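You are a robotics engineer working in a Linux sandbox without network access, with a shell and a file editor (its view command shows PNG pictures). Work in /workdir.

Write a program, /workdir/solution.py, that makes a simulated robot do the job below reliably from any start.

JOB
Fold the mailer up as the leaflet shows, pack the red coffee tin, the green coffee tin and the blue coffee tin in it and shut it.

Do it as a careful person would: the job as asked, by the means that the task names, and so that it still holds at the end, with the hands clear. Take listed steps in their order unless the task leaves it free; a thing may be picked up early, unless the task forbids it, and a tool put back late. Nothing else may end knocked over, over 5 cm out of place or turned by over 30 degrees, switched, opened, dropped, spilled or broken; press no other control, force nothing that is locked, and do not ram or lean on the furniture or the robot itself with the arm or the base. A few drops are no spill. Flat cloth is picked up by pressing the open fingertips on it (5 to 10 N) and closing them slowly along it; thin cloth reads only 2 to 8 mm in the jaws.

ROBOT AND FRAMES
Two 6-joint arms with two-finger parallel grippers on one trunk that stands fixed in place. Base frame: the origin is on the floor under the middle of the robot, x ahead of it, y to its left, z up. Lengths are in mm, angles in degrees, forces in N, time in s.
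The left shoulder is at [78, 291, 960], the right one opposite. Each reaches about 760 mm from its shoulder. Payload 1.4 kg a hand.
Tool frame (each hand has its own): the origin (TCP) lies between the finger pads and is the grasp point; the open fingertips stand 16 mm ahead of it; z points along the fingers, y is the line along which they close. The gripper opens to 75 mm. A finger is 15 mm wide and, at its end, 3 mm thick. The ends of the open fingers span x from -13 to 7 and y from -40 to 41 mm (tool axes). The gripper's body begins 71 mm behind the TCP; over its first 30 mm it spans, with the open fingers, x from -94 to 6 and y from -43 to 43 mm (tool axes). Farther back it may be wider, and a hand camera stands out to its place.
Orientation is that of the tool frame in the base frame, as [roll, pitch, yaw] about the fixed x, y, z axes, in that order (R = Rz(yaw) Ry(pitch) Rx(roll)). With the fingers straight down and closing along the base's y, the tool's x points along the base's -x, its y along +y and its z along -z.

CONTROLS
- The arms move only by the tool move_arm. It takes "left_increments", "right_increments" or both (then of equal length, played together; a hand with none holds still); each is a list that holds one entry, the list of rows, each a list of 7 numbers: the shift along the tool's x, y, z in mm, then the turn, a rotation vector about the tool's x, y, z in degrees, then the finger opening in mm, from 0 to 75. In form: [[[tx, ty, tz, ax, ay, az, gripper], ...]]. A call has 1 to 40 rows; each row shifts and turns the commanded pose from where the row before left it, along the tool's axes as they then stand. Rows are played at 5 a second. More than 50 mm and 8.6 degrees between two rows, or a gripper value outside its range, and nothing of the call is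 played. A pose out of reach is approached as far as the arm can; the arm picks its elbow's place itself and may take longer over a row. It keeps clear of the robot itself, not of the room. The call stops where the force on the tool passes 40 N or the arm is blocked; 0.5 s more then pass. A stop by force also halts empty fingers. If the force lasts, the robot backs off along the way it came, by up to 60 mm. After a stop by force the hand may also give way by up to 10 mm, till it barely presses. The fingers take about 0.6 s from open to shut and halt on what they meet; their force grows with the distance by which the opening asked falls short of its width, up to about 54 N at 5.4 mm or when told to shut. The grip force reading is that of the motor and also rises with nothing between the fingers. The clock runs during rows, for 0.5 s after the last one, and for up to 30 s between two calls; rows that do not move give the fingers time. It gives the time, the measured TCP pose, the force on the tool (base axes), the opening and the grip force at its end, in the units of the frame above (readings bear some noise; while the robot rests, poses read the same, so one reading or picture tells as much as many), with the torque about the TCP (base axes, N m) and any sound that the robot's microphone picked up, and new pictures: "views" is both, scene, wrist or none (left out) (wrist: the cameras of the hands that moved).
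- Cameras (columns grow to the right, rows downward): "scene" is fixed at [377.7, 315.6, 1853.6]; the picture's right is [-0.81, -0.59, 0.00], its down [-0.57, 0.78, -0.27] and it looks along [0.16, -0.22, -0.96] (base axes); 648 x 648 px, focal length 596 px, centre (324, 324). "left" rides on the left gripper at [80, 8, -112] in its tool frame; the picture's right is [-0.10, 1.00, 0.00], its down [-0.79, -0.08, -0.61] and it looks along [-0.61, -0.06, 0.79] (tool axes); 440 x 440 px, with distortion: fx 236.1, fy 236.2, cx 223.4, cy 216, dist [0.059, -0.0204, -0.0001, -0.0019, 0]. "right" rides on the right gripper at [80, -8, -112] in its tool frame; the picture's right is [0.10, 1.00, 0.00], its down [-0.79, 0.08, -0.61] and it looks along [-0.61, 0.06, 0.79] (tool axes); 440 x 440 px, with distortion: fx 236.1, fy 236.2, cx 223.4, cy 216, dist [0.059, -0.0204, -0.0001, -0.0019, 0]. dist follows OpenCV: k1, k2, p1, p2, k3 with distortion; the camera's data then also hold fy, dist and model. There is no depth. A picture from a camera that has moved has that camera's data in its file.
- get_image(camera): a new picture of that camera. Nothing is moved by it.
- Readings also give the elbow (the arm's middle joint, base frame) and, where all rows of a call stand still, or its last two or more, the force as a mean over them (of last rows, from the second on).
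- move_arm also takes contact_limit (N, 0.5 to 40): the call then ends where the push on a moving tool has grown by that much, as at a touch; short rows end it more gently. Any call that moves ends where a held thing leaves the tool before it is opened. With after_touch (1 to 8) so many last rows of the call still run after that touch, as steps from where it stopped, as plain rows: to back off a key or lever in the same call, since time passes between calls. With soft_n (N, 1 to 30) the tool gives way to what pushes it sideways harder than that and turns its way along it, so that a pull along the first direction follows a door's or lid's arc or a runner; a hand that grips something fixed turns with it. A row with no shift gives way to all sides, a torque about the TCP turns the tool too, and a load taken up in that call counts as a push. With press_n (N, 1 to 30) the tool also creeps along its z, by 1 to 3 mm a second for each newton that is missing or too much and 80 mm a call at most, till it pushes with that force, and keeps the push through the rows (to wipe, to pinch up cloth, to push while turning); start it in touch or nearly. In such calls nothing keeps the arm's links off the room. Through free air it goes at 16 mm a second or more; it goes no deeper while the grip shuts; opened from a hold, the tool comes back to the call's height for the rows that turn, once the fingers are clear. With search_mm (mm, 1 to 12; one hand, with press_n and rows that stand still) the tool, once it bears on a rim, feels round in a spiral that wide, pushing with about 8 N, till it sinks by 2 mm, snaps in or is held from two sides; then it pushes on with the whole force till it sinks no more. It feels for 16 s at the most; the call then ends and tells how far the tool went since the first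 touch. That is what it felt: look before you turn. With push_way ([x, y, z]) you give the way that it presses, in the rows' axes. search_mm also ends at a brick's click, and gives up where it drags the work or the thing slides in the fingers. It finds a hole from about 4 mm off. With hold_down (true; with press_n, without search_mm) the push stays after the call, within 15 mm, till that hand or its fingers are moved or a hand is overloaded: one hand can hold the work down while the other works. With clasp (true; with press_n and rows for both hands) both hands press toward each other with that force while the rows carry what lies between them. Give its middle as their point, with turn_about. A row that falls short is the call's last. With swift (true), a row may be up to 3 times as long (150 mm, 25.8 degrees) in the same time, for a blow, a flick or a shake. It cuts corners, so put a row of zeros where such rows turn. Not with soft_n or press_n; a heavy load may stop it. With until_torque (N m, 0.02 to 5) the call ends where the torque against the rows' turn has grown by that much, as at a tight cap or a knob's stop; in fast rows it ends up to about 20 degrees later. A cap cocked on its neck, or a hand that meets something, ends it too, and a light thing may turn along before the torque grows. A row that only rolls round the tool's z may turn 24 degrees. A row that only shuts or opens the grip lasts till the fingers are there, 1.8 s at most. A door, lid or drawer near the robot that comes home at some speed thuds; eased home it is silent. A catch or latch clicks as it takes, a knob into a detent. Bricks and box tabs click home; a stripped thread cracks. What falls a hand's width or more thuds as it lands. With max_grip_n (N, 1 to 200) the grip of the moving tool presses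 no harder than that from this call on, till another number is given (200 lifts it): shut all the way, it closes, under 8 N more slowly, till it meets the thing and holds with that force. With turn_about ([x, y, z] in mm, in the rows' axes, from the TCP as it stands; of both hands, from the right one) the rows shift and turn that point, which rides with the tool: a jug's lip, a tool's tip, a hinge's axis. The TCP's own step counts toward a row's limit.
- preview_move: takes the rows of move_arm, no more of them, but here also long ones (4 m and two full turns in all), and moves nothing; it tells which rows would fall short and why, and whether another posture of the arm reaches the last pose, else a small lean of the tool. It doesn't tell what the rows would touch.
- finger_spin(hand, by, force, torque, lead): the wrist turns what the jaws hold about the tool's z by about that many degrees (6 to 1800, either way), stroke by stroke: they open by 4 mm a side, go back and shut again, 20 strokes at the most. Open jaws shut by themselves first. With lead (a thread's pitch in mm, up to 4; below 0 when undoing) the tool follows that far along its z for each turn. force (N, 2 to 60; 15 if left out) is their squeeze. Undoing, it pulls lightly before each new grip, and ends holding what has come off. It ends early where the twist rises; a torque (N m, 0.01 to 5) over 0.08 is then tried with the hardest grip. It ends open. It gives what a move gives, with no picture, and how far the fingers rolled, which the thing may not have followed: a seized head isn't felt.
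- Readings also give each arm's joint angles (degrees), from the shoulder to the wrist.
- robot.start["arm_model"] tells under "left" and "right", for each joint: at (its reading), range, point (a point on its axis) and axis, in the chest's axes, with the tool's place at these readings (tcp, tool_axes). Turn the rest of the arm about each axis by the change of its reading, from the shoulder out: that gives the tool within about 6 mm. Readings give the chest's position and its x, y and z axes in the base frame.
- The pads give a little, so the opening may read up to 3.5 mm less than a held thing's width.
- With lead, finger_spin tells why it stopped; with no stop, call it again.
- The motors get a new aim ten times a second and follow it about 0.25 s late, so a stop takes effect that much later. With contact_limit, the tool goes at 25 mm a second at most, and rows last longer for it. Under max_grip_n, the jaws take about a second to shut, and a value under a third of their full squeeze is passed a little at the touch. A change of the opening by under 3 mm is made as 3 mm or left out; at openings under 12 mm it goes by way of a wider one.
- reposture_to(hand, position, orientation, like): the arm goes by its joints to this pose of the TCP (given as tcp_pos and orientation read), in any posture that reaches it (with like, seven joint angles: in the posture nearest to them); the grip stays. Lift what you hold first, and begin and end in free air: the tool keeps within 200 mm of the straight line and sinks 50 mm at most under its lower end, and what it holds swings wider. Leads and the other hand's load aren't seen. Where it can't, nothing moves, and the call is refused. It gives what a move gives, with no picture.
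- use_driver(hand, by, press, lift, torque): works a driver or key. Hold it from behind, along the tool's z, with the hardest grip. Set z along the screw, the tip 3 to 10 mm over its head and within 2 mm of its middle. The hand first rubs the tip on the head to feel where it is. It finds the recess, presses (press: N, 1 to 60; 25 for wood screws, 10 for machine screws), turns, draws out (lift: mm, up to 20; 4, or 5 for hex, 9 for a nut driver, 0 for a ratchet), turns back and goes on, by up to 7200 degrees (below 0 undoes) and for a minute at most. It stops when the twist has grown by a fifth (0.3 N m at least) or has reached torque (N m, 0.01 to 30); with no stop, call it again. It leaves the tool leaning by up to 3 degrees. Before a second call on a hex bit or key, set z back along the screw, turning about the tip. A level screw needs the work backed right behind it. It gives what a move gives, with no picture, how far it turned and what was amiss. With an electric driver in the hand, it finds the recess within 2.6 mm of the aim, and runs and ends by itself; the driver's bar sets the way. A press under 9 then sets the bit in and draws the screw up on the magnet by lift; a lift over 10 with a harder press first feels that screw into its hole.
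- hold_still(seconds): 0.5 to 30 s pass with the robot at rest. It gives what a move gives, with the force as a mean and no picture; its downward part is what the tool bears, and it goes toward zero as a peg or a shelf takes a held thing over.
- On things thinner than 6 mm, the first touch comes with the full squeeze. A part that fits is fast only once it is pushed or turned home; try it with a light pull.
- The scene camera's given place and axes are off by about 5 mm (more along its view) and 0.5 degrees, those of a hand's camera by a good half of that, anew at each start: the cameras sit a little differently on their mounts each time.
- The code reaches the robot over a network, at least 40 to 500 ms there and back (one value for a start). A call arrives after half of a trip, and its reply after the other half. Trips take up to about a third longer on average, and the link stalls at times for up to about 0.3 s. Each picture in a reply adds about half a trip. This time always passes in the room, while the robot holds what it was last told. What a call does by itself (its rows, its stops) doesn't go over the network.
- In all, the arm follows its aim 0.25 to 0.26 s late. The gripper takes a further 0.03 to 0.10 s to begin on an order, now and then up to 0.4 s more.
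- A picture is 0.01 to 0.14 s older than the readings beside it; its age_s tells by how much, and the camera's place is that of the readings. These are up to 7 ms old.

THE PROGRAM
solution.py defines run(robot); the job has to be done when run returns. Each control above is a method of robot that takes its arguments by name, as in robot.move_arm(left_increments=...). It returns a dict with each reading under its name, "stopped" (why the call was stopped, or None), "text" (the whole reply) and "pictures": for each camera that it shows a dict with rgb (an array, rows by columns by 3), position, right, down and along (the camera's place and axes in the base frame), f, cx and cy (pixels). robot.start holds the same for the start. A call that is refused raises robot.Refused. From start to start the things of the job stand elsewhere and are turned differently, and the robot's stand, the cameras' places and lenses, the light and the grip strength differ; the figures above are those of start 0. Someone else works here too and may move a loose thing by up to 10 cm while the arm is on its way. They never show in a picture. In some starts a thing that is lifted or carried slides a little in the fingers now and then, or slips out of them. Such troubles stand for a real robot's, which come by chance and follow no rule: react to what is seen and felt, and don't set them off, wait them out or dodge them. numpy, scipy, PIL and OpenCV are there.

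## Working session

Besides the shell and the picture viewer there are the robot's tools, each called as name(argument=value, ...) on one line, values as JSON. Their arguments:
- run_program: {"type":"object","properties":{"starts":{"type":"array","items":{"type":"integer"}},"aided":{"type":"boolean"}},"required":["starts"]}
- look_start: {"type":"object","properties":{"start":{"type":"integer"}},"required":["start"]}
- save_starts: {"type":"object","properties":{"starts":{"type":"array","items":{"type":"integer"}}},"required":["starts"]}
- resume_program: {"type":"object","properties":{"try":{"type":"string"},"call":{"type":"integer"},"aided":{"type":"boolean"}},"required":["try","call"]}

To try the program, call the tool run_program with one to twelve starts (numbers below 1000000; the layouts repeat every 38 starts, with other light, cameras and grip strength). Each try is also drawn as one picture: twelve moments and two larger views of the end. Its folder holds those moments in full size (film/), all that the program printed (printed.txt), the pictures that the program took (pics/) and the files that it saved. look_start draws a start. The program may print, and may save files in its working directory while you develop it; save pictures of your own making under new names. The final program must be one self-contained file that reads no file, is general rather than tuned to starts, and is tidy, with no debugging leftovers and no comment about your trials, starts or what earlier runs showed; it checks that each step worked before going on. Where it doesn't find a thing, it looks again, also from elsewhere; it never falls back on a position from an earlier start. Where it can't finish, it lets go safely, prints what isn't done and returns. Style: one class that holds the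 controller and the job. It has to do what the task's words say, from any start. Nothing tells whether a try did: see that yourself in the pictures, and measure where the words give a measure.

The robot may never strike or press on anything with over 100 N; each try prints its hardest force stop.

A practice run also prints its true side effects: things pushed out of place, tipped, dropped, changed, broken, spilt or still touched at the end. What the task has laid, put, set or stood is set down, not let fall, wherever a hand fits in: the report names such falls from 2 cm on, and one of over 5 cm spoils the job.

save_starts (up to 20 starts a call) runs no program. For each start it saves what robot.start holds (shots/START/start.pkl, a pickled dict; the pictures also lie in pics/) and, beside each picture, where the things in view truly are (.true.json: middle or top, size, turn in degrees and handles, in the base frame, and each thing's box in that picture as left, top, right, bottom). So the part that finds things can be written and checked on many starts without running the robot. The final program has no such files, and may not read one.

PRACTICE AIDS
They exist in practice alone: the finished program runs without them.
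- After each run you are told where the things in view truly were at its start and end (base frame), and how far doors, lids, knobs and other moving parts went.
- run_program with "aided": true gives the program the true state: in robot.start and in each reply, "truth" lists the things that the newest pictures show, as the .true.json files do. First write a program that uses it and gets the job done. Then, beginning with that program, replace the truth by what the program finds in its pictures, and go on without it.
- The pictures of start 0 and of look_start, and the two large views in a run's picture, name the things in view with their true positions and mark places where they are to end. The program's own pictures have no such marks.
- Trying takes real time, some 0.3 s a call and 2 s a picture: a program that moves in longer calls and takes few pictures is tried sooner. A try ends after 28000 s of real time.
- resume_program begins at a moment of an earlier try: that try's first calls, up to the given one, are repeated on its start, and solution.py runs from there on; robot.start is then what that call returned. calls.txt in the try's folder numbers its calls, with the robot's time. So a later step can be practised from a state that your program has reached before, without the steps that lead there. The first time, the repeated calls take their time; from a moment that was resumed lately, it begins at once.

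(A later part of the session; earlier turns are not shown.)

```bash
cd /workdir && cat p/a_geometry.py p/b_*.py
```

```text
"""Fold a roll-end mailer, pack three coffee tins in it and shut it.

Lengths are in mm and angles in degrees. The mailer's frame lies on the table under the
middle of its floor, with x to its right, y toward the lid and z up.
"""
import re
from collections import Counter, namedtuple
from functools import cache, partial

import cv2
import numpy as np
from numpy.linalg import inv, norm
from scipy import ndimage
from scipy.optimize import least_squares
from scipy.spatial.transform import Rotation

HANDS = ('left', 'right')
SIDE = {'left': -1, 'right': 1}
OTHER = {'left': 'right', 'right': 'left'}
X, Y, Z = np.eye(3)
TABLE = 740.0


# ---------------------------------------------------------------- poses

def sin(a):
    return np.sin(np.radians(a))


def cos(a):
    return np.cos(np.radians(a))


def unit(v):
    v = np.asarray(v, float)
    return v / np.maximum(norm(v, axis=-1, keepdims=True), 1e-9)


def dot(a, b):
    return (a * b).sum(-1)


def rot(axis, angle):
    return cv2.Rodrigues(unit(axis) * np.radians(angle))[0]


def axes(z, x):
    """The orientation with this z axis and an x axis as near to x as can be."""
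    z = unit(z)
    x = unit(x - z * dot(x, z))
    return np.column_stack([x, np.cross(z, x), z])


def pose(p=(0, 0, 0), R=np.eye(3)):
    T = np.eye(4)
    T[:3, :3], T[:3, 3] = R, p
    return T


def shift(x, y, z):
    return pose([x, y, z])


def motion(six):
    """The pose of a shift and a rotation vector."""
    return pose(six[:3], rot(six[3:], norm(six[3:])))


def twist(T):
    """The shift and the rotation vector of a pose."""
    return np.r_[T[:3, 3], Rotation.from_matrix(T[:3, :3]).as_rotvec(degrees=True)]


def about(p, axis, angle):
    R = rot(axis, angle)
    return pose(p - R @ p, R)


def carry(T, points):
    return np.asarray(points, float) @ T[:3, :3].T + T[:3, 3]


def on_table(x, y, yaw):
    return pose([x, y, TABLE], rot(Z, yaw))


def angle_of(y, x):
    return np.degrees(np.arctan2(y, x))


def place_of(T):
    return np.array([T[0, 3], T[1, 3], angle_of(T[1, 0], T[0, 0])])


def outside(polygon, points):
    """About how far points lie outside a convex polygon; below 0 inside it."""
    normals = unit(np.roll(polygon, -1, 0) - polygon)[:, ::-1] * [1, -1]
    normals *= np.sign(dot(polygon - polygon.mean(0), normals))[:, None]
    return (points @ normals.T - dot(polygon, normals)).max(-1)


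# ---------------------------------------------------------------- the mailer

Panel = namedtuple('Panel', 'parent hinge out outline')
HALF_CARD = 1.5


def make_panels():
    """The blank: each panel with the one it hangs on, its crease and its flat outline."""
    panels = {}

    def add(name, parent, hinge, out, outline):
        outline = np.array([[*p, HALF_CARD] for p in outline])
        if np.cross(outline[1] - outline[0], outline[2] - outline[1])[2] < 0:
            outline = outline[::-1]
        panels[name] = Panel(parent, np.array([*hinge, HALF_CARD]), np.array([*out, 0.]), outline)

    def band(half, a, b):
        return [(-half, a), (half, a), (half, b), (-half, b)]

    add('floor', None, (0, 0), (0, 0), band(108.3, -66.5, 66.5))
    add('front', 'floor', (0, -66.5), (0, -1), band(105, -128.7, -66.5))
    add('back', 'floor', (0, 66.5), (0, 1), band(105, 66.5, 129.5))
    add('lid', 'back', (0, 129.5), (0, 1), band(97.2, 129.5, 256.5))
    edge = [(92, 256.5), (92, 295), (86, 308), (73, 313.5)]
    add('tuck', 'lid', (0, 256.5), (0, 1), edge + [(-x, y) for x, y in edge[::-1]])
    for hand, s in SIDE.items():
        def add_side(name, parent, outline, f=1):
            add(f'{hand} {name}', parent, (s * outline[0][0], 0), (s, 0),
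                [(s * x, f * y) for x, y in outline])

        ear = [(105, 69), (166, 69), (166, 112), (143, 124.5), (105, 127)]
        add_side('front ear', 'front', ear, -1)
        add_side('back ear', 'back', ear)
        add_side('wall', 'floor', [(108.3, -66), (171.4, -66), (171.4, 66), (108.3, 66)])
        add_side('top', f'{hand} wall', [(171.4, -62.5), (178.2, -62.5), (178.2, 62.5), (171.4, 62.5)])
        add_side('inner', f'{hand} top', [(178.2, -62.5), (238, -60), (238, 60), (178.2, 62.5)])
        add_side('wing', 'lid', [(97.2, 130.5), (112, 137), (130, 153), (143, 172), (150, 188),
                                 (150, 232), (97.2, 251)])
    return panels


PANELS = make_panels()
NAMES = list(PANELS)


def panel_frames(fold):
    """Where each panel is taken by the angles of the creases."""
    frames = {'floor': np.eye(4)}
    for name, p in list(PANELS.items())[1:]:
        frames[name] = frames[p.parent]
        if fold.get(name):
            frames[name] = frames[name] @ about(p.hinge, [p.out[1], -p.out[0], 0], fold[name])
    return np.array(list(frames.values()))


def make_marks(step=10):
    """Points on the cut edges, creases and slots: place, way out, panel, panel beyond, is cut."""
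    lines = []
    for name, p in PANELS.items():
        for a, b in zip(p.outline, np.roll(p.outline, -1, 0)):
            out = np.cross(unit(b - a), Z)
            joined = [k for k, c in PANELS.items() if name in (k, c.parent) and c.parent
                      and abs(dot(c.out, out)) > .99 and abs(dot(a - c.hinge, c.out)) < .1]
            if not joined:
                lines.append((a, b, out, name, name, True))
            elif joined == [name]:
                lines.append((a, b, out, name, p.parent, False))
    for s in (-1, 1):
        for f in (-1, 1):
            a, b = np.array([[s * 101.3, f * y, HALF_CARD] for y in (24, 47)])
            lines.append((a, b, X, 'floor', 'floor', False))
    marks = [(a + (b - a) * (i + .5) / n, out, NAMES.index(own), NAMES.index(beyond), cut)
             for a, b, out, own, beyond, cut in lines if norm(b - a) > 14
             for n in [round(norm(b - a) / step)] for i in range(n)]
    return [np.array(column) for column in zip(*marks)]


MARK_AT, MARK_OUT, MARK_PANEL, MARK_BEYOND, MARK_CUT = make_marks()
OUTLINES = np.array([np.resize(p.outline, (8, 3)) for p in PANELS.values()])
OUTWARD = np.array([np.resize(np.cross(unit(np.roll(p.outline, -1, 0) - p.outline), Z), (8, 3))
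                    for p in PANELS.values()])


def card_distance(fold, points):
    """The least distance between points and the mailer folded thus."""
    frames = panel_frames(fold)
    p = (points - frames[:, None, :3, 3]) @ frames[:, :3, :3]
    beside = (p @ OUTWARD.transpose(0, 2, 1) - dot(OUTLINES, OUTWARD)[:, None]).max(2)
    return np.hypot(np.maximum(beside, 0), p[..., 2] - HALF_CARD).min() - HALF_CARD


def mark_points(frames, index=slice(None)):
    T = frames[MARK_PANEL[index]]
    return dot(T[:, :3, :3], MARK_AT[index, None]) + T[:, :3, 3]


# ---------------------------------------------------------------- seeing the mailer

STEP, RIM, LINE = range(3)   # any sharp change; flat card against wood; a thin dark line
Edges = namedtuple('Edges', 'index at lift along out kind')


def camera_pose(picture):
    u, _, v = np.linalg.svd(np.column_stack([picture['right'], picture['down'], picture['along']]))
    return pose(picture['position'], u @ v)


def project(picture, camera, points):
    c = (points - camera[:3, 3]) @ camera[:3, :3]
    x, y = (np.clip(c[..., i] / np.maximum(c[..., 2], 1), -1.5, 1.5) for i in (0, 1))
    if 'dist' in picture:
        k1, k2, p1, p2, k3 = picture['dist']
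        r = np.minimum(x * x + y * y, 2)
        g = 1 + r * (k1 + r * (k2 + r * k3))
        x, y = x * g + 2 * p1 * x * y + p2 * (r + 2 * x * x), y * g + p1 * (r + 2 * y * y) + 2 * p2 * x * y
    return np.stack([picture['f'] * x + picture['cx'] - .5,
                     picture.get('fy', picture['f']) * y + picture['cy'] - .5], -1)


def sample(image, pixels):
    q = pixels.reshape(len(pixels), -1, 2).astype(np.float32)
    return cv2.remap(image, q, None, cv2.INTER_LINEAR).reshape(*pixels.shape[:-1], -1)


def with_layers(picture):
    """Adds log brightness, log red over blue, and a mask of what is brown as wood and card are."""
    rgb = cv2.GaussianBlur(picture['rgb'].astype(np.float32), (0, 0), .6) + 4
    light, tint = np.log(rgb.sum(2)), np.log(rgb[..., 0] / rgb[..., 2])
    brown = (cv2.GaussianBlur(tint, (0, 0), 1.2) > .25) & (rgb.sum(2) > 90)
    brown = cv2.morphologyEx(brown.astype(np.uint8), cv2.MORPH_CLOSE, np.ones((7, 7), np.uint8))
    brown = cv2.erode(brown, np.ones((5, 5), np.uint8), borderValue=0)
    return dict(picture, layers=np.dstack([light, tint, brown.astype(np.float32)]))


def card_before(frames, eye, points):
    """How far before each point the eye's ray meets each panel; -inf where it misses."""
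    R, origin = frames[:, :3, :3], frames[:, None, :3, 3]
    e, p = (eye - origin) @ R, (points - origin) @ R
    t = (HALF_CARD - e[..., 2]) / (p[..., 2] - e[..., 2] + 1e-9)
    hit = e + t[..., None] * (p - e)
    inside = (hit @ OUTWARD.transpose(0, 2, 1) < dot(OUTLINES, OUTWARD)[:, None] + .5).all(2)
    return np.where(inside & (t > 0), (1 - t) * norm(points - eye, axis=1), -np.inf)


def visible_edges(fold, eye):
    """The marks that an eye sees of the mailer folded thus, and what each should look like."""
    frames = panel_frames(fold)
    at = mark_points(frames)
    out = dot(frames[MARK_PANEL, :3, :3], MARK_OUT[:, None])
    face, beyond = frames[MARK_PANEL, :3, 2], frames[MARK_BEYOND, :3, 2]
    along, sight = np.cross(face, out), unit(eye - at)
    seen = (card_before(frames, eye, at).max(0) < 2) & (abs(dot(along, sight)) < .85)
    past = card_before(frames, eye, at + 4 * out)
    slit = MARK_CUT & (abs(past) < 1).any(0)
    rim = MARK_CUT & np.isinf(past).all(0) & (face[:, 2] > .995) & (at[:, 2] < 15)
    crease = ~MARK_CUT & (dot(face, beyond) > cos(30))
    face, beyond = (n * np.sign(dot(n, sight))[:, None] for n in (face, beyond))
    lift = HALF_CARD * (face + beyond) / np.maximum(1 + dot(face, beyond), 1)[:, None]
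    lift[MARK_CUT & ~rim & ~slit & (dot(out, sight) > 0)] = 0
    lift[slit] += HALF_CARD * out[slit]
    for hand in HANDS:
        for name, way in (('top', 1), ('inner', -1)):   # these two creases show as one band
            twin = crease & (MARK_PANEL == NAMES.index(f'{hand} {name}'))
            lift[twin] -= 3.4 * way * out[twin]
    kind = np.select([slit | crease, rim], [LINE, RIM], STEP)
    return Edges(np.nonzero(seen)[0], *(a[seen] for a in (at, lift, along, out, kind)))


def edge_answers(picture, camera, edges, reach):
    """How well each mark is matched at offsets across it (NaN where it is covered).

    Also gives the offsets, the marks' pixels, and the pixels per mm across them.
    """
    at = edges.at + edges.lift
    pixel = project(picture, camera, at)
    along = project(picture, camera, at + edges.along) - pixel
    across = unit(along[:, ::-1] * [1, -1])
    across *= np.where(dot(project(picture, camera, at + edges.out) - pixel, across) < 0, -1, 1)[:, None]
    across *= picture['f'] / np.maximum((at - camera[:3, 3]) @ camera[:3, 2], 50)[:, None]
    offsets = np.arange(-reach - 8, reach + 8.1, .5)
    grid = (pixel[:, None, None] + across[:, None, None] * offsets[:, None, None]
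            + along[:, None, None] * np.linspace(-4, 4, 7)[:, None])
    light, tint, brown = np.moveaxis(sample(picture['layers'], grid).mean(2), -1, 0)
    smooth = ndimage.gaussian_filter1d
    rim = smooth(tint, 3, order=1) * 62
    step = np.sqrt(smooth((smooth(light, 2, order=1) * 30) ** 2 + (rim * .6) ** 2, 3))
    line = smooth(light, 4, order=2) * 420
    answer = np.choose(edges.kind[:, None], [step, rim, line])
    answer[ndimage.minimum_filter1d(brown, 17) < .99] = np.nan
    return answer[:, 16:-16], offsets[16:-16], pixel, across


def evidence(picture, camera, fold, slack=1.5):
    """How much the picture speaks for the mailer folded thus, and how many marks it could show.

    Marks that fall on the same line in the picture share one vote.
    """
    edges = visible_edges(fold, camera[:3, 3])
    answer, _, pixel, across = edge_answers(picture, camera, edges, slack)
    votes, scale = 2 * np.clip(answer.max(1), 0, 1) - .6, norm(across, axis=1)[:, None]
    way = unit(across)
    off, on = (abs(v @ pixel.T - dot(v, pixel)[:, None]) / scale for v in (way, way[:, ::-1] * [1, -1]))
    i, j = np.nonzero((off < 10) & (on < 10))
    overlap = np.exp(-.5 * (off[i, j] / (2 + slack)) ** 2) * (1 - on[i, j] / 10) * dot(way[i], way[j]) ** 2
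    return np.nansum(votes / np.bincount(i, overlap)), max(np.isfinite(votes).sum(), .7 * len(votes))


def search_place(picture, camera, fold, reach, turns, cell=2.):
    """The shift and turn along the table that best lay the mailer's low edges on the picture."""
    eye, r = camera[:3, 3], int(reach / cell)
    middle = r + int(380 / cell)
    ticks = np.arange(-middle, middle + 1) * cell
    plane = np.stack(np.broadcast_arrays(ticks, ticks[:, None], 3.), -1)
    light, tint, brown = np.moveaxis(sample(picture['layers'], project(picture, camera, plane)), -1, 0)
    brown = ndimage.minimum_filter(brown, 5) > .99

    def slope(layer, *order):
        return ndimage.gaussian_filter(layer, 2.4 / cell, order=order) / cell ** sum(order)

    tx, ty, lx, ly = slope(tint, 0, 1), slope(tint, 1, 0), slope(light, 0, 1), slope(light, 1, 0)
    lxx, lxy, lyy = slope(light, 0, 2), slope(light, 1, 1), slope(light, 2, 0)
    maps = {}

    def answers(kind, sector):
        if (kind, sector) not in maps:
            c, s = cos(sector * 22.5), sin(sector * 22.5)
            rim = (c * tx + s * ty) * 45
            a = (np.hypot((c * lx + s * ly) * 22, rim * .6) if kind == STEP else
                 rim if kind == RIM else np.maximum((c * c * lxx + 2 * c * s * lxy + s * s * lyy) * 150, 0))
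            a = np.where(brown, np.clip(a, -1, 1) - .25 * (kind != RIM), 0).astype(np.float32)
            maps[kind, sector] = cv2.GaussianBlur(a, (0, 0), 1)
        return maps[kind, sector]

    def onto_plane(points):
        return (eye + (points - eye) * (eye[2] - 3) / (eye[2] - points[:, 2:]))[:, :2]

    edges = visible_edges(fold, eye)
    low = edges.at[:, 2] < 80
    best = (-np.inf,)
    for turn in turns:
        at, along, out = (a[low] @ rot(Z, turn).T for a in (edges.at + edges.lift, edges.along, edges.out))
        spot = onto_plane(at)
        across = (onto_plane(at + along) - spot)[:, ::-1] * [1, -1]
        across *= np.where(dot(across, out[:, :2]) < 0, -1, 1)[:, None]
        sectors = np.round(np.degrees(np.arctan2(across[:, 1], across[:, 0])) / 22.5).astype(int) % 16
        cells = np.clip(np.round(spot / cell).astype(int) + middle, r, 2 * middle - r)
        total = sum(answers(k, s)[j - r:j + r + 1, i - r:i + r + 1]
                    for k, s, (i, j) in zip(edges.kind[low], sectors, cells))
        j, i = np.unravel_index(total.argmax(), total.shape)
        best = max(best, (total[j, i], (i - r) * cell, (j - r) * cell, turn))
    return pose([best[1], best[2], 0], rot(Z, best[3]))


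def fit_edges(picture, model, spread, start=None, reaches=(10, 7, 5, 3, 3)):
    """Fits the numbers x of model(x) -> (camera, fold) to the picture; spread is their prior.

    Gives them with their covariance and the count of marks that agree.
    """
    x = np.zeros(len(spread)) if start is None else np.array(start, float)
    prior = np.diag(1. / np.square(spread))
    weight, agree = prior, 0
    for reach in reaches:
        camera, fold = model(x)
        edges = visible_edges(fold, camera[:3, 3])
        answer, offsets, pixel, across = edge_answers(picture, camera, edges, reach)
        answer = np.nan_to_num(answer)
        rows = np.arange(len(answer))
        peak = np.clip(((np.clip(answer, 0, 1.5) + .05 * answer) * np.exp(-.5 * (offsets / reach) ** 2)).argmax(1),
                       1, len(offsets) - 2)
        a, b, c = (answer[rows, peak + k] for k in (-1, 0, 1))
        found = offsets[peak] + .5 * np.clip(.5 * (a - c) / np.minimum(a - 2 * b + c, -1e-6), -2, 2)
        trust = np.clip(b, 0, 1) ** 2 * (b > .3) * (abs(found) < reach - .5)
        gap = found * norm(across, axis=1)

        def moved(dx):
            camera, fold = model(x + dx)
            points = mark_points(panel_frames(fold), edges.index) + edges.lift
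            return dot(project(picture, camera, points) - pixel, unit(across))

        J = np.array([moved(dx) / .01 for dx in np.eye(len(x)) * .01]).T
        dx, scale = np.zeros(len(x)), max(.7, reach / 4)
        for _ in range(8):
            w = trust / (1 + ((gap - J @ dx) / scale) ** 2)
            weight = J.T * w @ J + prior
            dx = np.linalg.solve(weight, J.T * w @ gap - prior @ x)
        x, agree = x + dx, int(((abs(gap - J @ dx) < 1) & (trust > 0)).sum())
    return x, inv(weight), agree


def fit_camera(picture, camera, spread):
    """The camera's true pose over the flat blank, from a near guess."""
    x, covariance, agree = fit_edges(picture, lambda x: (camera @ motion(x), {}), spread)
    return camera @ motion(x), covariance, agree


def search_creases(picture, camera, fold, doubt):
    """Tries each doubtful crease through its angles, from the floor outward."""
    fold, expected = dict(fold), fold
    for name in NAMES:
        if doubt.get(name, 0) > 4:
            span = 4 * doubt[name]
            step = 1.5 if name in ('back', 'lid') else 3
            angles = np.unique(np.clip(expected[name] + np.arange(-span, span + .1, step), -70, 140))
            scores = [evidence(picture, camera, {**fold, name: a}, 3)[0] - ((a - expected[name]) / doubt[name]) ** 2 for a in angles]
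            fold[name] = angles[np.argmax(scores)]
    return fold


def fit_mailer(picture, camera, place, fold, doubt, reach):
    """The mailer's place and creases, from a guess and the doubt about each crease.

    Also gives the share of the marks that agree, and the sum of their votes.
    """
    names = list(doubt)
    place = place @ search_place(picture, inv(place) @ camera, fold, reach, np.arange(-reach / 6, reach / 6 + 1, 2))

    def model(x):
        return (inv(place @ pose([x[0], x[1], 0], rot(Z, x[2]))) @ camera,
                {**fold, **{k: fold[k] + a for k, a in zip(names, x[3:])}})

    spread = np.r_[10, 10, 3, [doubt[k] for k in names]]
    x = np.zeros(len(spread))
    for reaches in ((7, 5), (5, 4, 3, 3)):
        view, guess = model(x)
        guess = search_creases(picture, view, guess, doubt)
        x[3:] = [guess[k] - fold[k] for k in names]
        x, _, agree = fit_edges(picture, model, spread, x, reaches)
    view, found = model(x)
    score, shown = evidence(picture, view, found)
    return camera @ inv(view), found, agree / shown, score
```

```bash
cd /workdir && sed -i 's/{11:62,/{11:62,12:62,/' w/mock2.py && cat p/c_things.py p/d_arms.py p/e_control.py
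```

```text
# ---------------------------------------------------------------- seeing the other things

TIN_RADIUS, TIN_HEIGHT, BOARD_HEIGHT = 27.5, 37., 10.
COLOURS = ('red', 'green', 'blue')


def tin_distance(top, points):
    return np.hypot(np.maximum(norm(points[..., :2] - top[:2], axis=-1) - TIN_RADIUS, 0),
                    np.maximum(points[..., 2] - top[2], 0))


def top_view(picture, camera, xs, ys, z):
    """The log colours that the picture shows on a level plane; 0 outside it."""
    rgb = cv2.GaussianBlur(picture['rgb'].astype(np.float32), (0, 0), .7) + 4
    plane = np.stack(np.broadcast_arrays(xs[:, None], ys, TABLE + z), -1)
    return sample(np.log(rgb), project(picture, camera, plane))


def find_lids(picture, camera, xs, ys, z, count):
    """The likeliest tins with their lids at height z, each as (score, place, colour)."""
    cell = xs[1] - xs[0]
    ticks = np.arange(-int(36 / cell), int(36 / cell) + 1) * cell
    radius, bearing = np.hypot(ticks, ticks[:, None]), np.arctan2(ticks, ticks[:, None])
    top, foot = (top_view(picture, camera, xs, ys, level) for level in (z, z - TIN_HEIGHT))
    glare = np.log(np.median(picture['rgb'][..., 0]) + 4.)

    def painted(view):
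        r, g, b = np.moveaxis(view, -1, 0)
        signs = [(r - g) - 1.3 * (g - b) - .1, np.minimum(g - r, g - b) - .03, b - r - .2,
                 np.minimum(b - glare, b - r + .3)]
        return np.clip(8 * np.max(signs, 0) + .5, 0, 1) * (view.max(2) > 3)

    def mean(layer, weights):
        return cv2.filter2D(layer.astype(np.float32), -1, (weights / weights.sum()).astype(np.float32))

    dx, dy = (ndimage.gaussian_filter(top.min(2), 1.2 / cell, order=o) / cell for o in ((1, 0), (0, 1)))
    ring = np.exp(-.5 * ((radius - TIN_RADIUS + 2) / 2) ** 2)
    rim = [mean(np.minimum(10 * abs(dx * np.cos(a) + dy * np.sin(a)), 1), ring * (np.cos(bearing - a) > cos(15)))
           for a in np.arange(12) * np.pi / 6]
    rim = np.sort(rim, 0)[:10].mean(0)
    score = (.6 * mean(painted(top), radius < 23) + .2 * mean(painted(foot), radius < 23)
             - .7 * mean(painted(top), abs(radius - 33) < 2) + .6 * rim)
    grid, eye = np.stack(np.broadcast_arrays(xs[:, None], ys), -1), camera[:3, 3]
    lids = []
    for _ in range(count):
        near = norm(grid - grid.reshape(-1, 2)[score.argmax()], axis=-1)
        place = grid.reshape(-1, 2)[np.where(near < 5, rim + .5 * score, -9).argmax()]
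        colour = np.median(top[near < 22], 0)
        lids.append((score.max(), place, colour - colour.mean()))
        for depth in (0, TIN_HEIGHT):
            shown = place + (eye[:2] - place) * depth / (eye[2] - TABLE - z + depth)
            score[norm(grid - shown, axis=-1) < (50 if depth == 0 else 25)] = -9
    return lids


def find_leaflet(picture, camera):
    """The outline of the white stand behind the mailer, as it shows on the table, or None."""
    xs, ys = np.arange(300, 1000, 4.), np.arange(-400, 700, 4.)
    view = top_view(picture, camera, xs, ys, 0)
    tint, light = view[..., 0] - view[..., 2], view.mean(2)
    table = (xs[:, None] < 650) & (light > 0)
    white = (tint < .4 * np.median(tint[table])) & (light > np.median(light[table]) - .3) & (xs[:, None] > 600)
    white = ndimage.binary_closing(ndimage.binary_opening(white, iterations=2), iterations=2)
    labels, count = ndimage.label(white)
    if not count:
        return None
    i, j = np.nonzero(labels == 1 + np.bincount(labels[white] - 1).argmax())
    hull = cv2.convexHull(np.column_stack([xs[i], ys[j]]).astype(np.float32))[:, 0]
    corners = cv2.approxPolyDP(hull, 4, True)[:, 0].astype(float)
    return corners if len(corners) > 2 else None


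def find_fingertip(picture, guess):
    """The middle of the last bit of the dark finger whose end lies near this pixel, or None."""
    x0, y0 = int(guess[0]) - 22, int(guess[1]) - 20
    grey = picture['rgb'][y0:y0 + 46, x0:x0 + 45].astype(np.float32).sum(2)
    dark, bright = np.percentile(grey[-8:], 10), np.median(grey[:8])
    square = np.ones((3, 3))
    labels, _ = ndimage.label(ndimage.binary_opening(grey < dark + .4 * (bright - dark), square), square)
    foot = labels[-2][labels[-2] > 0]
    if bright < 2 * dark + 30 or not len(foot):
        return None
    finger = labels == np.bincount(foot).argmax()
    top = finger.any(1).argmax()
    near = ndimage.binary_dilation(finger, square, 2)
    around, core = ndimage.binary_dilation(near, square, 2) & ~near, ndimage.binary_erosion(finger, square)
    around[top + 8:], core[top + 10:] = False, False
    if not 4 <= top <= 34 or not core.any():
        return None
    dark, bright = np.median(grey[core]), np.median(grey[around])
    cover = np.clip((bright - grey) / max(bright - dark, 1), 0, 1) * near
    rows = np.arange(47)
    depth = np.interp(45 * (picture['f'] / 236) ** 2, np.r_[0, np.cumsum(cover.sum(1))] + rows * 1e-6, rows)
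    return np.array([x0, y0]) + ndimage.center_of_mass(np.clip(depth - rows[:-1], 0, 1)[:, None] * cover)[::-1]


# ---------------------------------------------------------------- the arms

TIP = np.array([2.5, 0, 14])                           # the end of the shut fingers, tool frame
STIFFNESS = np.array([300, 380, 220, 13, 13.5, 10.])   # of the joints, N m / rad
FLEX = .13                                             # give that the joints' readings miss
UPPER_ARM, FOREARM, ELBOW_BEND = 264., 252.2, 13.77
BULK = np.array([[85, 0, -122, 25], [-44, 0, -166, 40], [-10, 30, -90, 22], [-10, -30, -90, 22],
                 [-75, 30, -90, 22], [-75, -30, -90, 22], [0, 0, 10, 12.]])   # balls round a hand
Way = namedtuple('Way', 'pose grip force at', defaults=(None, None, None, TIP))


def shoulder(hand):
    return np.array([60., -300. * SIDE[hand], 960.])


def bearings(azimuth):
    zero = np.zeros_like(azimuth)
    return np.stack([cos(azimuth), sin(azimuth), zero], -1), np.stack([-sin(azimuth), cos(azimuth), zero], -1)


def solve_arm(hand, T):
    """The joint angles for tool poses in the base frame, and how far the arm is stretched."""
    x, z = T[..., :3, 0], T[..., :3, 2]
    wrist = T[..., :3, 3] - 166.5 * z - 44 * x - shoulder(hand)
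    azimuth = angle_of(wrist[..., 1], wrist[..., 0])
    radial, across = bearings(azimuth)
    pitch = angle_of(dot(z, radial), z[..., 2]) % 360
    link = radial * sin(pitch)[..., None] + Z * cos(pitch)[..., None]
    r, h = dot(wrist - 73.9 * link, radial) - 20, (wrist - 73.9 * link)[..., 2]
    stretch = np.hypot(r, h)
    elbow = np.degrees(np.arccos(np.clip(
        (stretch ** 2 - UPPER_ARM ** 2 - FOREARM ** 2) / (2 * UPPER_ARM * FOREARM), -1, 1)))
    q2 = angle_of(r, h) - angle_of(FOREARM * sin(elbow), UPPER_ARM + FOREARM * cos(elbow))
    q3 = elbow + ELBOW_BEND
    q5 = np.degrees(np.arcsin(np.clip(dot(z, across), -1, 1)))
    x0 = np.cross(across, link)
    return np.stack([azimuth, q2, q3, pitch - q2 - q3, q5, angle_of(dot(x, np.cross(z, x0)), dot(x, x0))], -1), stretch


def joints(hand, T):
    return solve_arm(hand, T)[0]


def arm_chain(hand, q):
    """The points from shoulder to wrist, and the tool's pose, for one set of joint angles."""
    radial, across = bearings(q[0])
    upper, fore, link = (radial * sin(a) + Z * cos(a) for a in (q[1], q[1] + q[2] - ELBOW_BEND, q[1:4].sum()))
    chain = np.cumsum([shoulder(hand) + 20 * radial, UPPER_ARM * upper, FOREARM * fore, 73.9 * link], 0)
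    z, x0 = link * cos(q[4]) + across * sin(q[4]), np.cross(across, link)
    x = x0 * cos(q[5]) + np.cross(z, x0) * sin(q[5])
    return chain, pose(chain[-1] + 166.5 * z + 44 * x, axes(z, x))


def tool_at(hand, q):
    return arm_chain(hand, q)[1]


def reach_margin(hand, T, offsets):
    """About how many mm tool poses keep from the arm's limits and from the robot's trunk."""
    q, stretch = solve_arm(hand, T)
    balls = T[..., :3, :3] @ BULK[:, :3].T + T[..., :3, 3:]
    trunk = np.hypot(np.maximum(balls[..., 0, :] - 150, 0), np.maximum(balls[..., 2, :] - 850, 0)) - BULK[:, 3]
    wrist = T[..., :3, 3] - 166.5 * T[..., :3, 2] - 44 * T[..., :3, 0]
    chest = np.hypot(np.maximum(wrist[..., 0] - 60, 0), np.maximum(abs(wrist[..., 1]) - 200, 0)) - 115
    spare = 3 * ([118, 175, 88, 88, 118] - abs(q - offsets)[..., 1:])
    return np.min([trunk.min(-1), chest, spare.min(-1), UPPER_ARM + FOREARM - stretch], 0)


def joint_lead(hand, q, force, at):
    """How far the soft joints must be led for the tool point to push with this force."""
    J = np.array([carry(tool_at(hand, q + d), at) - carry(tool_at(hand, q), at) for d in np.eye(6) * .01])
    return np.degrees(J / 1000 / np.radians(.01) @ force / STIFFNESS) * (1 + FLEX)


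def digging(hand, T, way):
    """How much harder the fingertip presses down for each newton that holds it back along this way."""
    q = joints(hand, T)
    along, up = (carry(tool_at(hand, q + joint_lead(hand, q, f, TIP)), TIP)[2] - carry(T, TIP)[2] for f in (way, Z))
    return along / up


@cache
def hand_points(hand, grip):
    """Points on the fingers, the gripper's body, the camera and the wrist, tool frame."""
    points = []
    for z in np.arange(14, -72, -7.):
        back = np.interp(-z, [-16, 0, 24, 39, 48, 50], [-3, -20, -40, -60, -85, -94])
        thick = np.interp(14 - z, [0, 20, 40, 65, 85], [2.75, 6, 11, 21, 24])
        for x in np.linspace(back, 7, max(2, int((7 - back) / 14))):
            y = min(grip / 2 + (thick if x > -45 else min(thick, 10)), max(43, grip / 2 + 3))
            points += [(x, y, z), (x, -y, z)]
    points += [(x, y, z) for x in np.linspace(-94, 6, 6) for y in (-43, 0, 43) for z in (-71, -101)]
    points += [(85 + x, y - 8 * SIDE[hand], z - 122) for x in (-17, 17) for y in (-15, 15) for z in (-17, 17)]
    points += [(x, 0, -118) for x in range(0, 70, 15)]
    points += [(33 * cos(a) - 44, 33 * sin(a), z) for a in range(0, 360, 45) for z in (-125, -165, -195)]
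    return np.array(points)


def arm_points(hand, T):
    """Points on the wrist motor, which juts out sideways, and under the forearm, base frame."""
    q = joints(hand, T)
    (_, elbow, bend, wrist), across = arm_chain(hand, q)[0], bearings(q[0])[1]
    out = unit(np.cross(T[:3, 2], across))
    ring = np.arange(0, 360, 45)[:, None]
    motor = [wrist + out * length + 28 * (across * cos(ring) + np.cross(out, across) * sin(ring)) for length in (50, 78)]
    under = unit(np.cross(across, bend - elbow))
    return np.concatenate(motor + [p + 42 * (across * cos(ring) + under * sin(ring)) for p in np.linspace(elbow, bend, 6)])


def tip_at(p, R, at=TIP):
    """The tool pose that puts a tool point at p."""
    return pose(np.asarray(p, float) - R @ at, R)


def across_jaws(hand, lean, yaw=0, ahead=0):
    """Leaning in from the hand's own side, camera toward the robot, jaws closing across the mailer."""
    s = SIDE[hand]
    return rot(X, ahead) @ rot(Z, -s * yaw) @ axes([-s * sin(lean), 0, -cos(lean)], -Y)


def along_jaws(hand, lean, ahead=0, yaw=0):
    """Leaning in from the hand's own side, camera outward, jaws closing from front to back."""
    s = SIDE[hand]
    return rot(Z, -s * yaw) @ rot(X, ahead) @ axes([-s * sin(lean), 0, -cos(lean)], s * X)


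def leaning(azimuth, lean, spin=0):
    """Leaning out along an azimuth with the camera behind, then spun about the fingers."""
    return rot(Z, azimuth) @ axes([sin(lean), 0, -cos(lean)], -X) @ rot(Z, spin)


# ---------------------------------------------------------------- the controller and the job

SPOTS = {'red': (-56, -14), 'green': (56, -14), 'blue': (0, 7)}   # where the tins go in the mailer
EDGES = {'right inner': (238, 0), 'front': (-55, -128.7), 'left inner': (-238, 0), 'left wing': (-150, 195)}
TRIES = 7
PARKS = (45, 70, 20, -50)   # how far an arm may be swung outward to clear the view
LOCKED = {'wall': 90, 'top': 81, 'inner': 98, 'front ear': 90, 'back ear': 90}
SHUT = {'lid': 90, 'tuck': 89}
STATIONS = np.array([(x, y, yaw) for x in range(330, 491, 10) for y in range(0, 301, 10)
                     for yaw in range(-110, -54, 5)], float)


class Packer:
    """Looks, does the first step that is still to be done, and looks again.

    Poses given to go and travel are in the mailer's frame. A step that goes wrong raises
    RuntimeError and is tried again; LookupError means that the job cannot go on.
    """

    def __init__(self, robot):
        self.robot, self.reply = robot, robot.start
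        self.offsets = {h: np.zeros(6) for h in HANDS}      # true less read joint angles
        self.mounts = {h: np.eye(4) for h in HANDS}         # true against given camera poses
        self.command = {h: self.reading(h) for h in HANDS}  # what the robot was told
        self.target = dict(self.command)                    # where the tool should truly be
        self.lead = {h: np.zeros(6) for h in HANDS}
        self.grip = {h: 75. for h in HANDS}
        self.astray = True                                  # the commands aren't known exactly
        self.clicks = 0
        self.camera = camera_pose(robot.start['pictures']['scene'])
        self.picture = None
        self.place = on_table(400, 120, -90)
        self.fold = dict.fromkeys(NAMES[1:], 0.)
        self.doubt = {}                                     # about what the last step has left
        self.maybe = []                                     # what else it may have left
        self.done = set()                                   # what is done but hardly shows
        self.attempts, self.attempt = Counter(), 0
        self.tins, self.packed = {}, {}                     # loose: base frame; packed: mailer's frame
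        self.board, self.leaflet = None, None
        self.nearest = 0.                                   # the mailer's least x for the table's edge
        self.rehearsal, self.stages = None, {}

    # ------------------------------------------------------------ moving

    def reading(self, hand):
        R = Rotation.from_euler('xyz', self.reply[f'{hand}_orientation'], degrees=True).as_matrix()
        return pose(self.reply[f'{hand}_tcp_pos'], R)

    def true_joints(self, hand):
        q = joints(hand, self.reading(hand))
        return q + self.offsets[hand] - FLEX * (joints(hand, self.command[hand]) - q)

    def now(self, hand):
        if self.rehearsal is not None:
            return self.aim(hand)
        return inv(self.place) @ tool_at(hand, self.true_joints(hand))

    def aim(self, hand):
        return inv(self.place) @ self.target[hand]

    def reach(self, hand, T):
        return reach_margin(hand, T, self.offsets[hand])

    def width(self, hand):
        return self.reply[f'{hand}_grip_width']

    def load(self, hand):
        """The force and the torque on the tool, in the mailer's axes."""
        force = self.reply.get(f'{hand}_mean force', self.reply[f'{hand}_contact_force'])
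        return force @ self.place[:3, :3], self.reply[f'{hand}_torque'] @ self.place[:3, :3]

    def check(self, fine, trouble):
        if not fine and self.rehearsal is None:
            raise RuntimeError(trouble)

    def settle(self, hand):
        """Takes the place where the tool is as the one it was told."""
        self.command[hand], self.lead[hand] = self.reading(hand), np.zeros(6)
        self.target[hand] = tool_at(hand, self.true_joints(hand))

    def rows_to(self, ways, step, turn, by_joints):
        """The rows, equally many for each hand, that lead on to these ways."""
        legs, count = {}, 1
        for hand, way in ways.items():
            start = self.target[hand]
            end = start if way.pose is None else self.place @ way.pose
            lead = self.lead[hand] if way.pose is None else np.zeros(6)
            if way.force is not None:
                lead = joint_lead(hand, joints(hand, end), self.place[:3, :3] @ way.force, way.at)
            if way.grip is not None:
                self.grip[hand] = float(np.clip(way.grip, 0, 75))
            legs[hand] = start, end, lead

        def commands(hand, n):
            start, end, lead = legs[hand]
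            first, last, whole = joints(hand, start), joints(hand, end), twist(inv(start) @ end)
            return [self.command[hand]] + [
                tool_at(hand, (first + (last - first) * t if by_joints else joints(hand, start @ motion(whole * t)))
                        - self.offsets[hand] + self.lead[hand] + (lead - self.lead[hand]) * t)
                for t in np.arange(1, n + 1) / n]

        while True:
            chains = {hand: commands(hand, count) for hand in legs}
            rows = {hand: [twist(inv(a) @ b) for a, b in zip(c, c[1:])] for hand, c in chains.items()}
            longest = max(max(norm(r[:3]) / step, norm(r[3:]) / turn) for rs in rows.values() for r in rs)
            if longest < 1.15:
                break
            self.check(count < 200, 'no smooth way for the arm')
            count = int(np.ceil(count * longest))
        for hand, (_, end, lead) in legs.items():
            self.command[hand], self.target[hand], self.lead[hand] = chains[hand][-1], end, lead
        return {hand: [[*map(float, r), self.grip[hand]] for r in rs] for hand, rs in rows.items()}

    def go(self, plan, step=30, turn=7, rest=0, by_joints=False, holding=False, **options):
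        """Leads each hand of the plan through its ways (or plain poses), in rows of about step mm."""
        plan = {hand: [w if isinstance(w, Way) else Way(w) for w in ways] for hand, ways in plan.items()}
        if self.rehearsal is not None:
            for hand, ways in plan.items():
                for way in ways:
                    before = self.aim(hand)
                    self.grip[hand] = self.grip[hand] if way.grip is None else way.grip
                    self.target[hand] = self.target[hand] if way.pose is None else self.place @ way.pose
                    self.rehearsal.append((hand, self.aim(hand) if by_joints else before, self.aim(hand),
                                           self.grip[hand]))
            return
        rows, ends = {hand: [] for hand in plan}, []
        for k in range(max(map(len, plan.values()))):
            leg = self.rows_to({h: ways[min(k, len(ways) - 1)] for h, ways in plan.items()}, step, turn, by_joints)
            for hand in plan:
                rows[hand] += leg[hand]
            ends.append(len(rows[hand]))
        for hand in plan:
            rows[hand] += [[0.] * 6 + [self.grip[hand]]] * rest
        views = options.pop('views', 'none')
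        for first in range(0, ends[-1] + rest, 40):
            shown = {'views': views} if first + 40 >= ends[-1] + rest and views != 'none' else {}
            self.reply = self.robot.move_arm(
                **{f'{hand}_increments': [rows[hand][first:first + 40]] for hand in plan}, **options, **shown)
            self.clicks += str(self.reply.get('heard')).count('click')
            stopped = self.reply['stopped']
            if stopped or 'out of reach' in self.reply['text']:
                slipped = bool(stopped) and 'left the tool' in stopped
                for hand in HANDS if stopped and not slipped else plan:
                    self.settle(hand)
                self.astray = True
                self.check(slipped and not holding, stopped or 'out of reach')
                row = re.search(r'row (\d+)', stopped)
                k = np.searchsorted(ends, first + int(row.group(1))) if row else 0
                self.go({hand: ways[min(k, len(ways) - 1):] for hand, ways in plan.items()},
                        step, turn, rest, by_joints, views=views, **options)
                return

    def keep_off(self, points, but=None):
        """How far each point (base frame) keeps from the loose tins, their board and the leaflet."""
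        flat, height = points[..., :2], points[..., 2] - TABLE
        gaps = [tin_distance(top, points) for colour, top in self.tins.items() if colour != but]
        if self.board is not None:
            gaps.append(np.hypot(np.maximum(outside(self.board, flat), 0), np.maximum(height - BOARD_HEIGHT, 0)))
        if self.leaflet is not None:
            gaps.append(outside(self.leaflet, flat - height[..., None] * [.3, 0]))
        return np.min(gaps + [np.full(height.shape, 999.)], 0)

    def room(self, hand, T, grip=0, tips=0, place=None, but=None):
        """The least of a pose's reach margin and its hand's distance to things; tips mm are left out."""
        place = self.place if place is None else place
        points = hand_points(hand, grip)
        T = place @ T
        points = np.r_[carry(T, points[points[:, 2] <= 14 - tips]), arm_points(hand, T)]
        near = carry(inv(place), points)
        return min(self.reach(hand, T), self.keep_off(points, but).min(), near[:, 2].min(),
                   card_distance(self.fold, near),
                   *(tin_distance([*spot, TIN_HEIGHT + 3], near).min() for spot in self.packed.values()))

    def raised(self, hand, T, by):
        """The pose that the tool has after the arm is swung up at the shoulder."""
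        return inv(self.place) @ tool_at(hand, joints(hand, self.place @ T) + [0, -by, by / 3, 0, 0, 0])

    def route(self, hand, T, grip, wanted):
        """Poses that lead by the joints to T with room to spare, or with as much as there is."""
        start = self.aim(hand)
        if self.rehearsal is not None:
            return [T]
        wanted = min(wanted, self.room(hand, start, grip) - 3, self.room(hand, T, grip) - 3)

        def room_along(poses):
            q = [joints(hand, self.place @ A) for A in [start] + poses]
            return min(self.room(hand, inv(self.place) @ tool_at(hand, a + (b - a) * t), grip)
                       for a, b in zip(q, q[1:]) for t in np.arange(1, 11) / 10)

        best = (-np.inf, None)
        for up, down in ((0, 0), (0, 12), (12, 0), (12, 12), (0, 26), (26, 0), (26, 26), (40, 40)):
            poses = [self.raised(hand, start, up)] * (up > 0) + [self.raised(hand, T, down)] * (down > 0) + [T]
            best = max(best, (room_along(poses), poses), key=lambda c: c[0])
            if best[0] >= wanted:
                break
        return best[1]

    def travel(self, plan, grip=0, wanted=25, **options):
        """Takes each hand of the plan through free air to its pose."""
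        self.go({hand: [Way(A, grip) for A in self.route(hand, T, self.grip[hand] if grip is None else grip, wanted)]
                 for hand, T in plan.items()}, by_joints=True, **options)

    def park(self, azimuths=PARKS):
        """Raises the hands to where the arms hide the least of the work from the scene camera."""
        eye = self.camera[:3, 3]
        work = np.array([*carry(self.place, mark_points(panel_frames(self.fold))[::4]), *self.tins.values()])
        if not self.tins:
            work = np.array([(x, y, TABLE) for x in range(250, 700, 60) for y in range(-400, 450, 60)])
        sight = unit(work - eye)

        def hidden(hand, q):
            chain, T = arm_chain(hand, q)
            chain = np.r_[chain, carry(T, [[-44, 0, -90], [0, 0, 0], [85, 0, -122]])]
            body = np.linspace(chain[:-1], chain[1:], 5).reshape(-1, 3) - eye
            return np.clip(85 - norm(np.cross(body[:, None], sight), axis=-1).min(0), 0, 40).sum()

        postures = {hand: min((np.array([-SIDE[hand] * a, 5, 90, 80, 0, 0.]) for a in azimuths if a > 0 or hand == 'left'),
                              key=partial(hidden, hand)) for hand in HANDS}
        try:
            self.travel({hand: inv(self.place) @ tool_at(hand, q) for hand, q in postures.items()}, None, max_grip_n=200)
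        except RuntimeError as trouble:
            print(f'parking: {trouble}')
            self.let_go()
        if self.astray:
            for hand, q in postures.items():
                self.reposture(hand, q)
            self.astray = False

    def reposture(self, hand, true):
        """Goes to these true joint angles by an absolute command, which ends any doubt about it."""
        q, s = true - self.offsets[hand], SIDE[hand]
        self.command[hand], self.target[hand], self.lead[hand] = tool_at(hand, q), tool_at(hand, true), np.zeros(6)
        self.reply = self.robot.reposture_to(
            hand=hand, position=self.command[hand][:3, 3].tolist(),
            orientation=Rotation.from_matrix(self.command[hand][:3, :3]).as_euler('xyz', degrees=True).tolist(),
            like=np.array([s * q[0], q[1], 0, q[2], q[3], 90 - s * q[4], s * q[5]]).tolist())

    def let_go(self):
        """Eases off, opens the fingers a little and backs both hands out of the work."""
        for hand in HANDS:
            T = self.now(hand)
            gripping = self.width(hand) > self.grip[hand] + 1.5
            grip = min(self.width(hand) + 20, 75) if gripping else self.grip[hand]
            if gripping or self.room(hand, T, grip) < 35:
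                ways = [T @ shift(0, 0, -80), shift(0, 0, 80) @ T, shift(0, 0, 50) @ T @ shift(0, 0, -50),
                        self.raised(hand, T, 14)]
                out = max(ways, key=lambda A: min(self.room(hand, A, grip), 40) + A[2, 3] / 50)
                try:
                    self.go({hand: [Way(T, grip), T, T, out]}, step=15, by_joints=True, max_grip_n=200)
                except RuntimeError as trouble:
                    print(f'backing the {hand} hand out: {trouble}')
```

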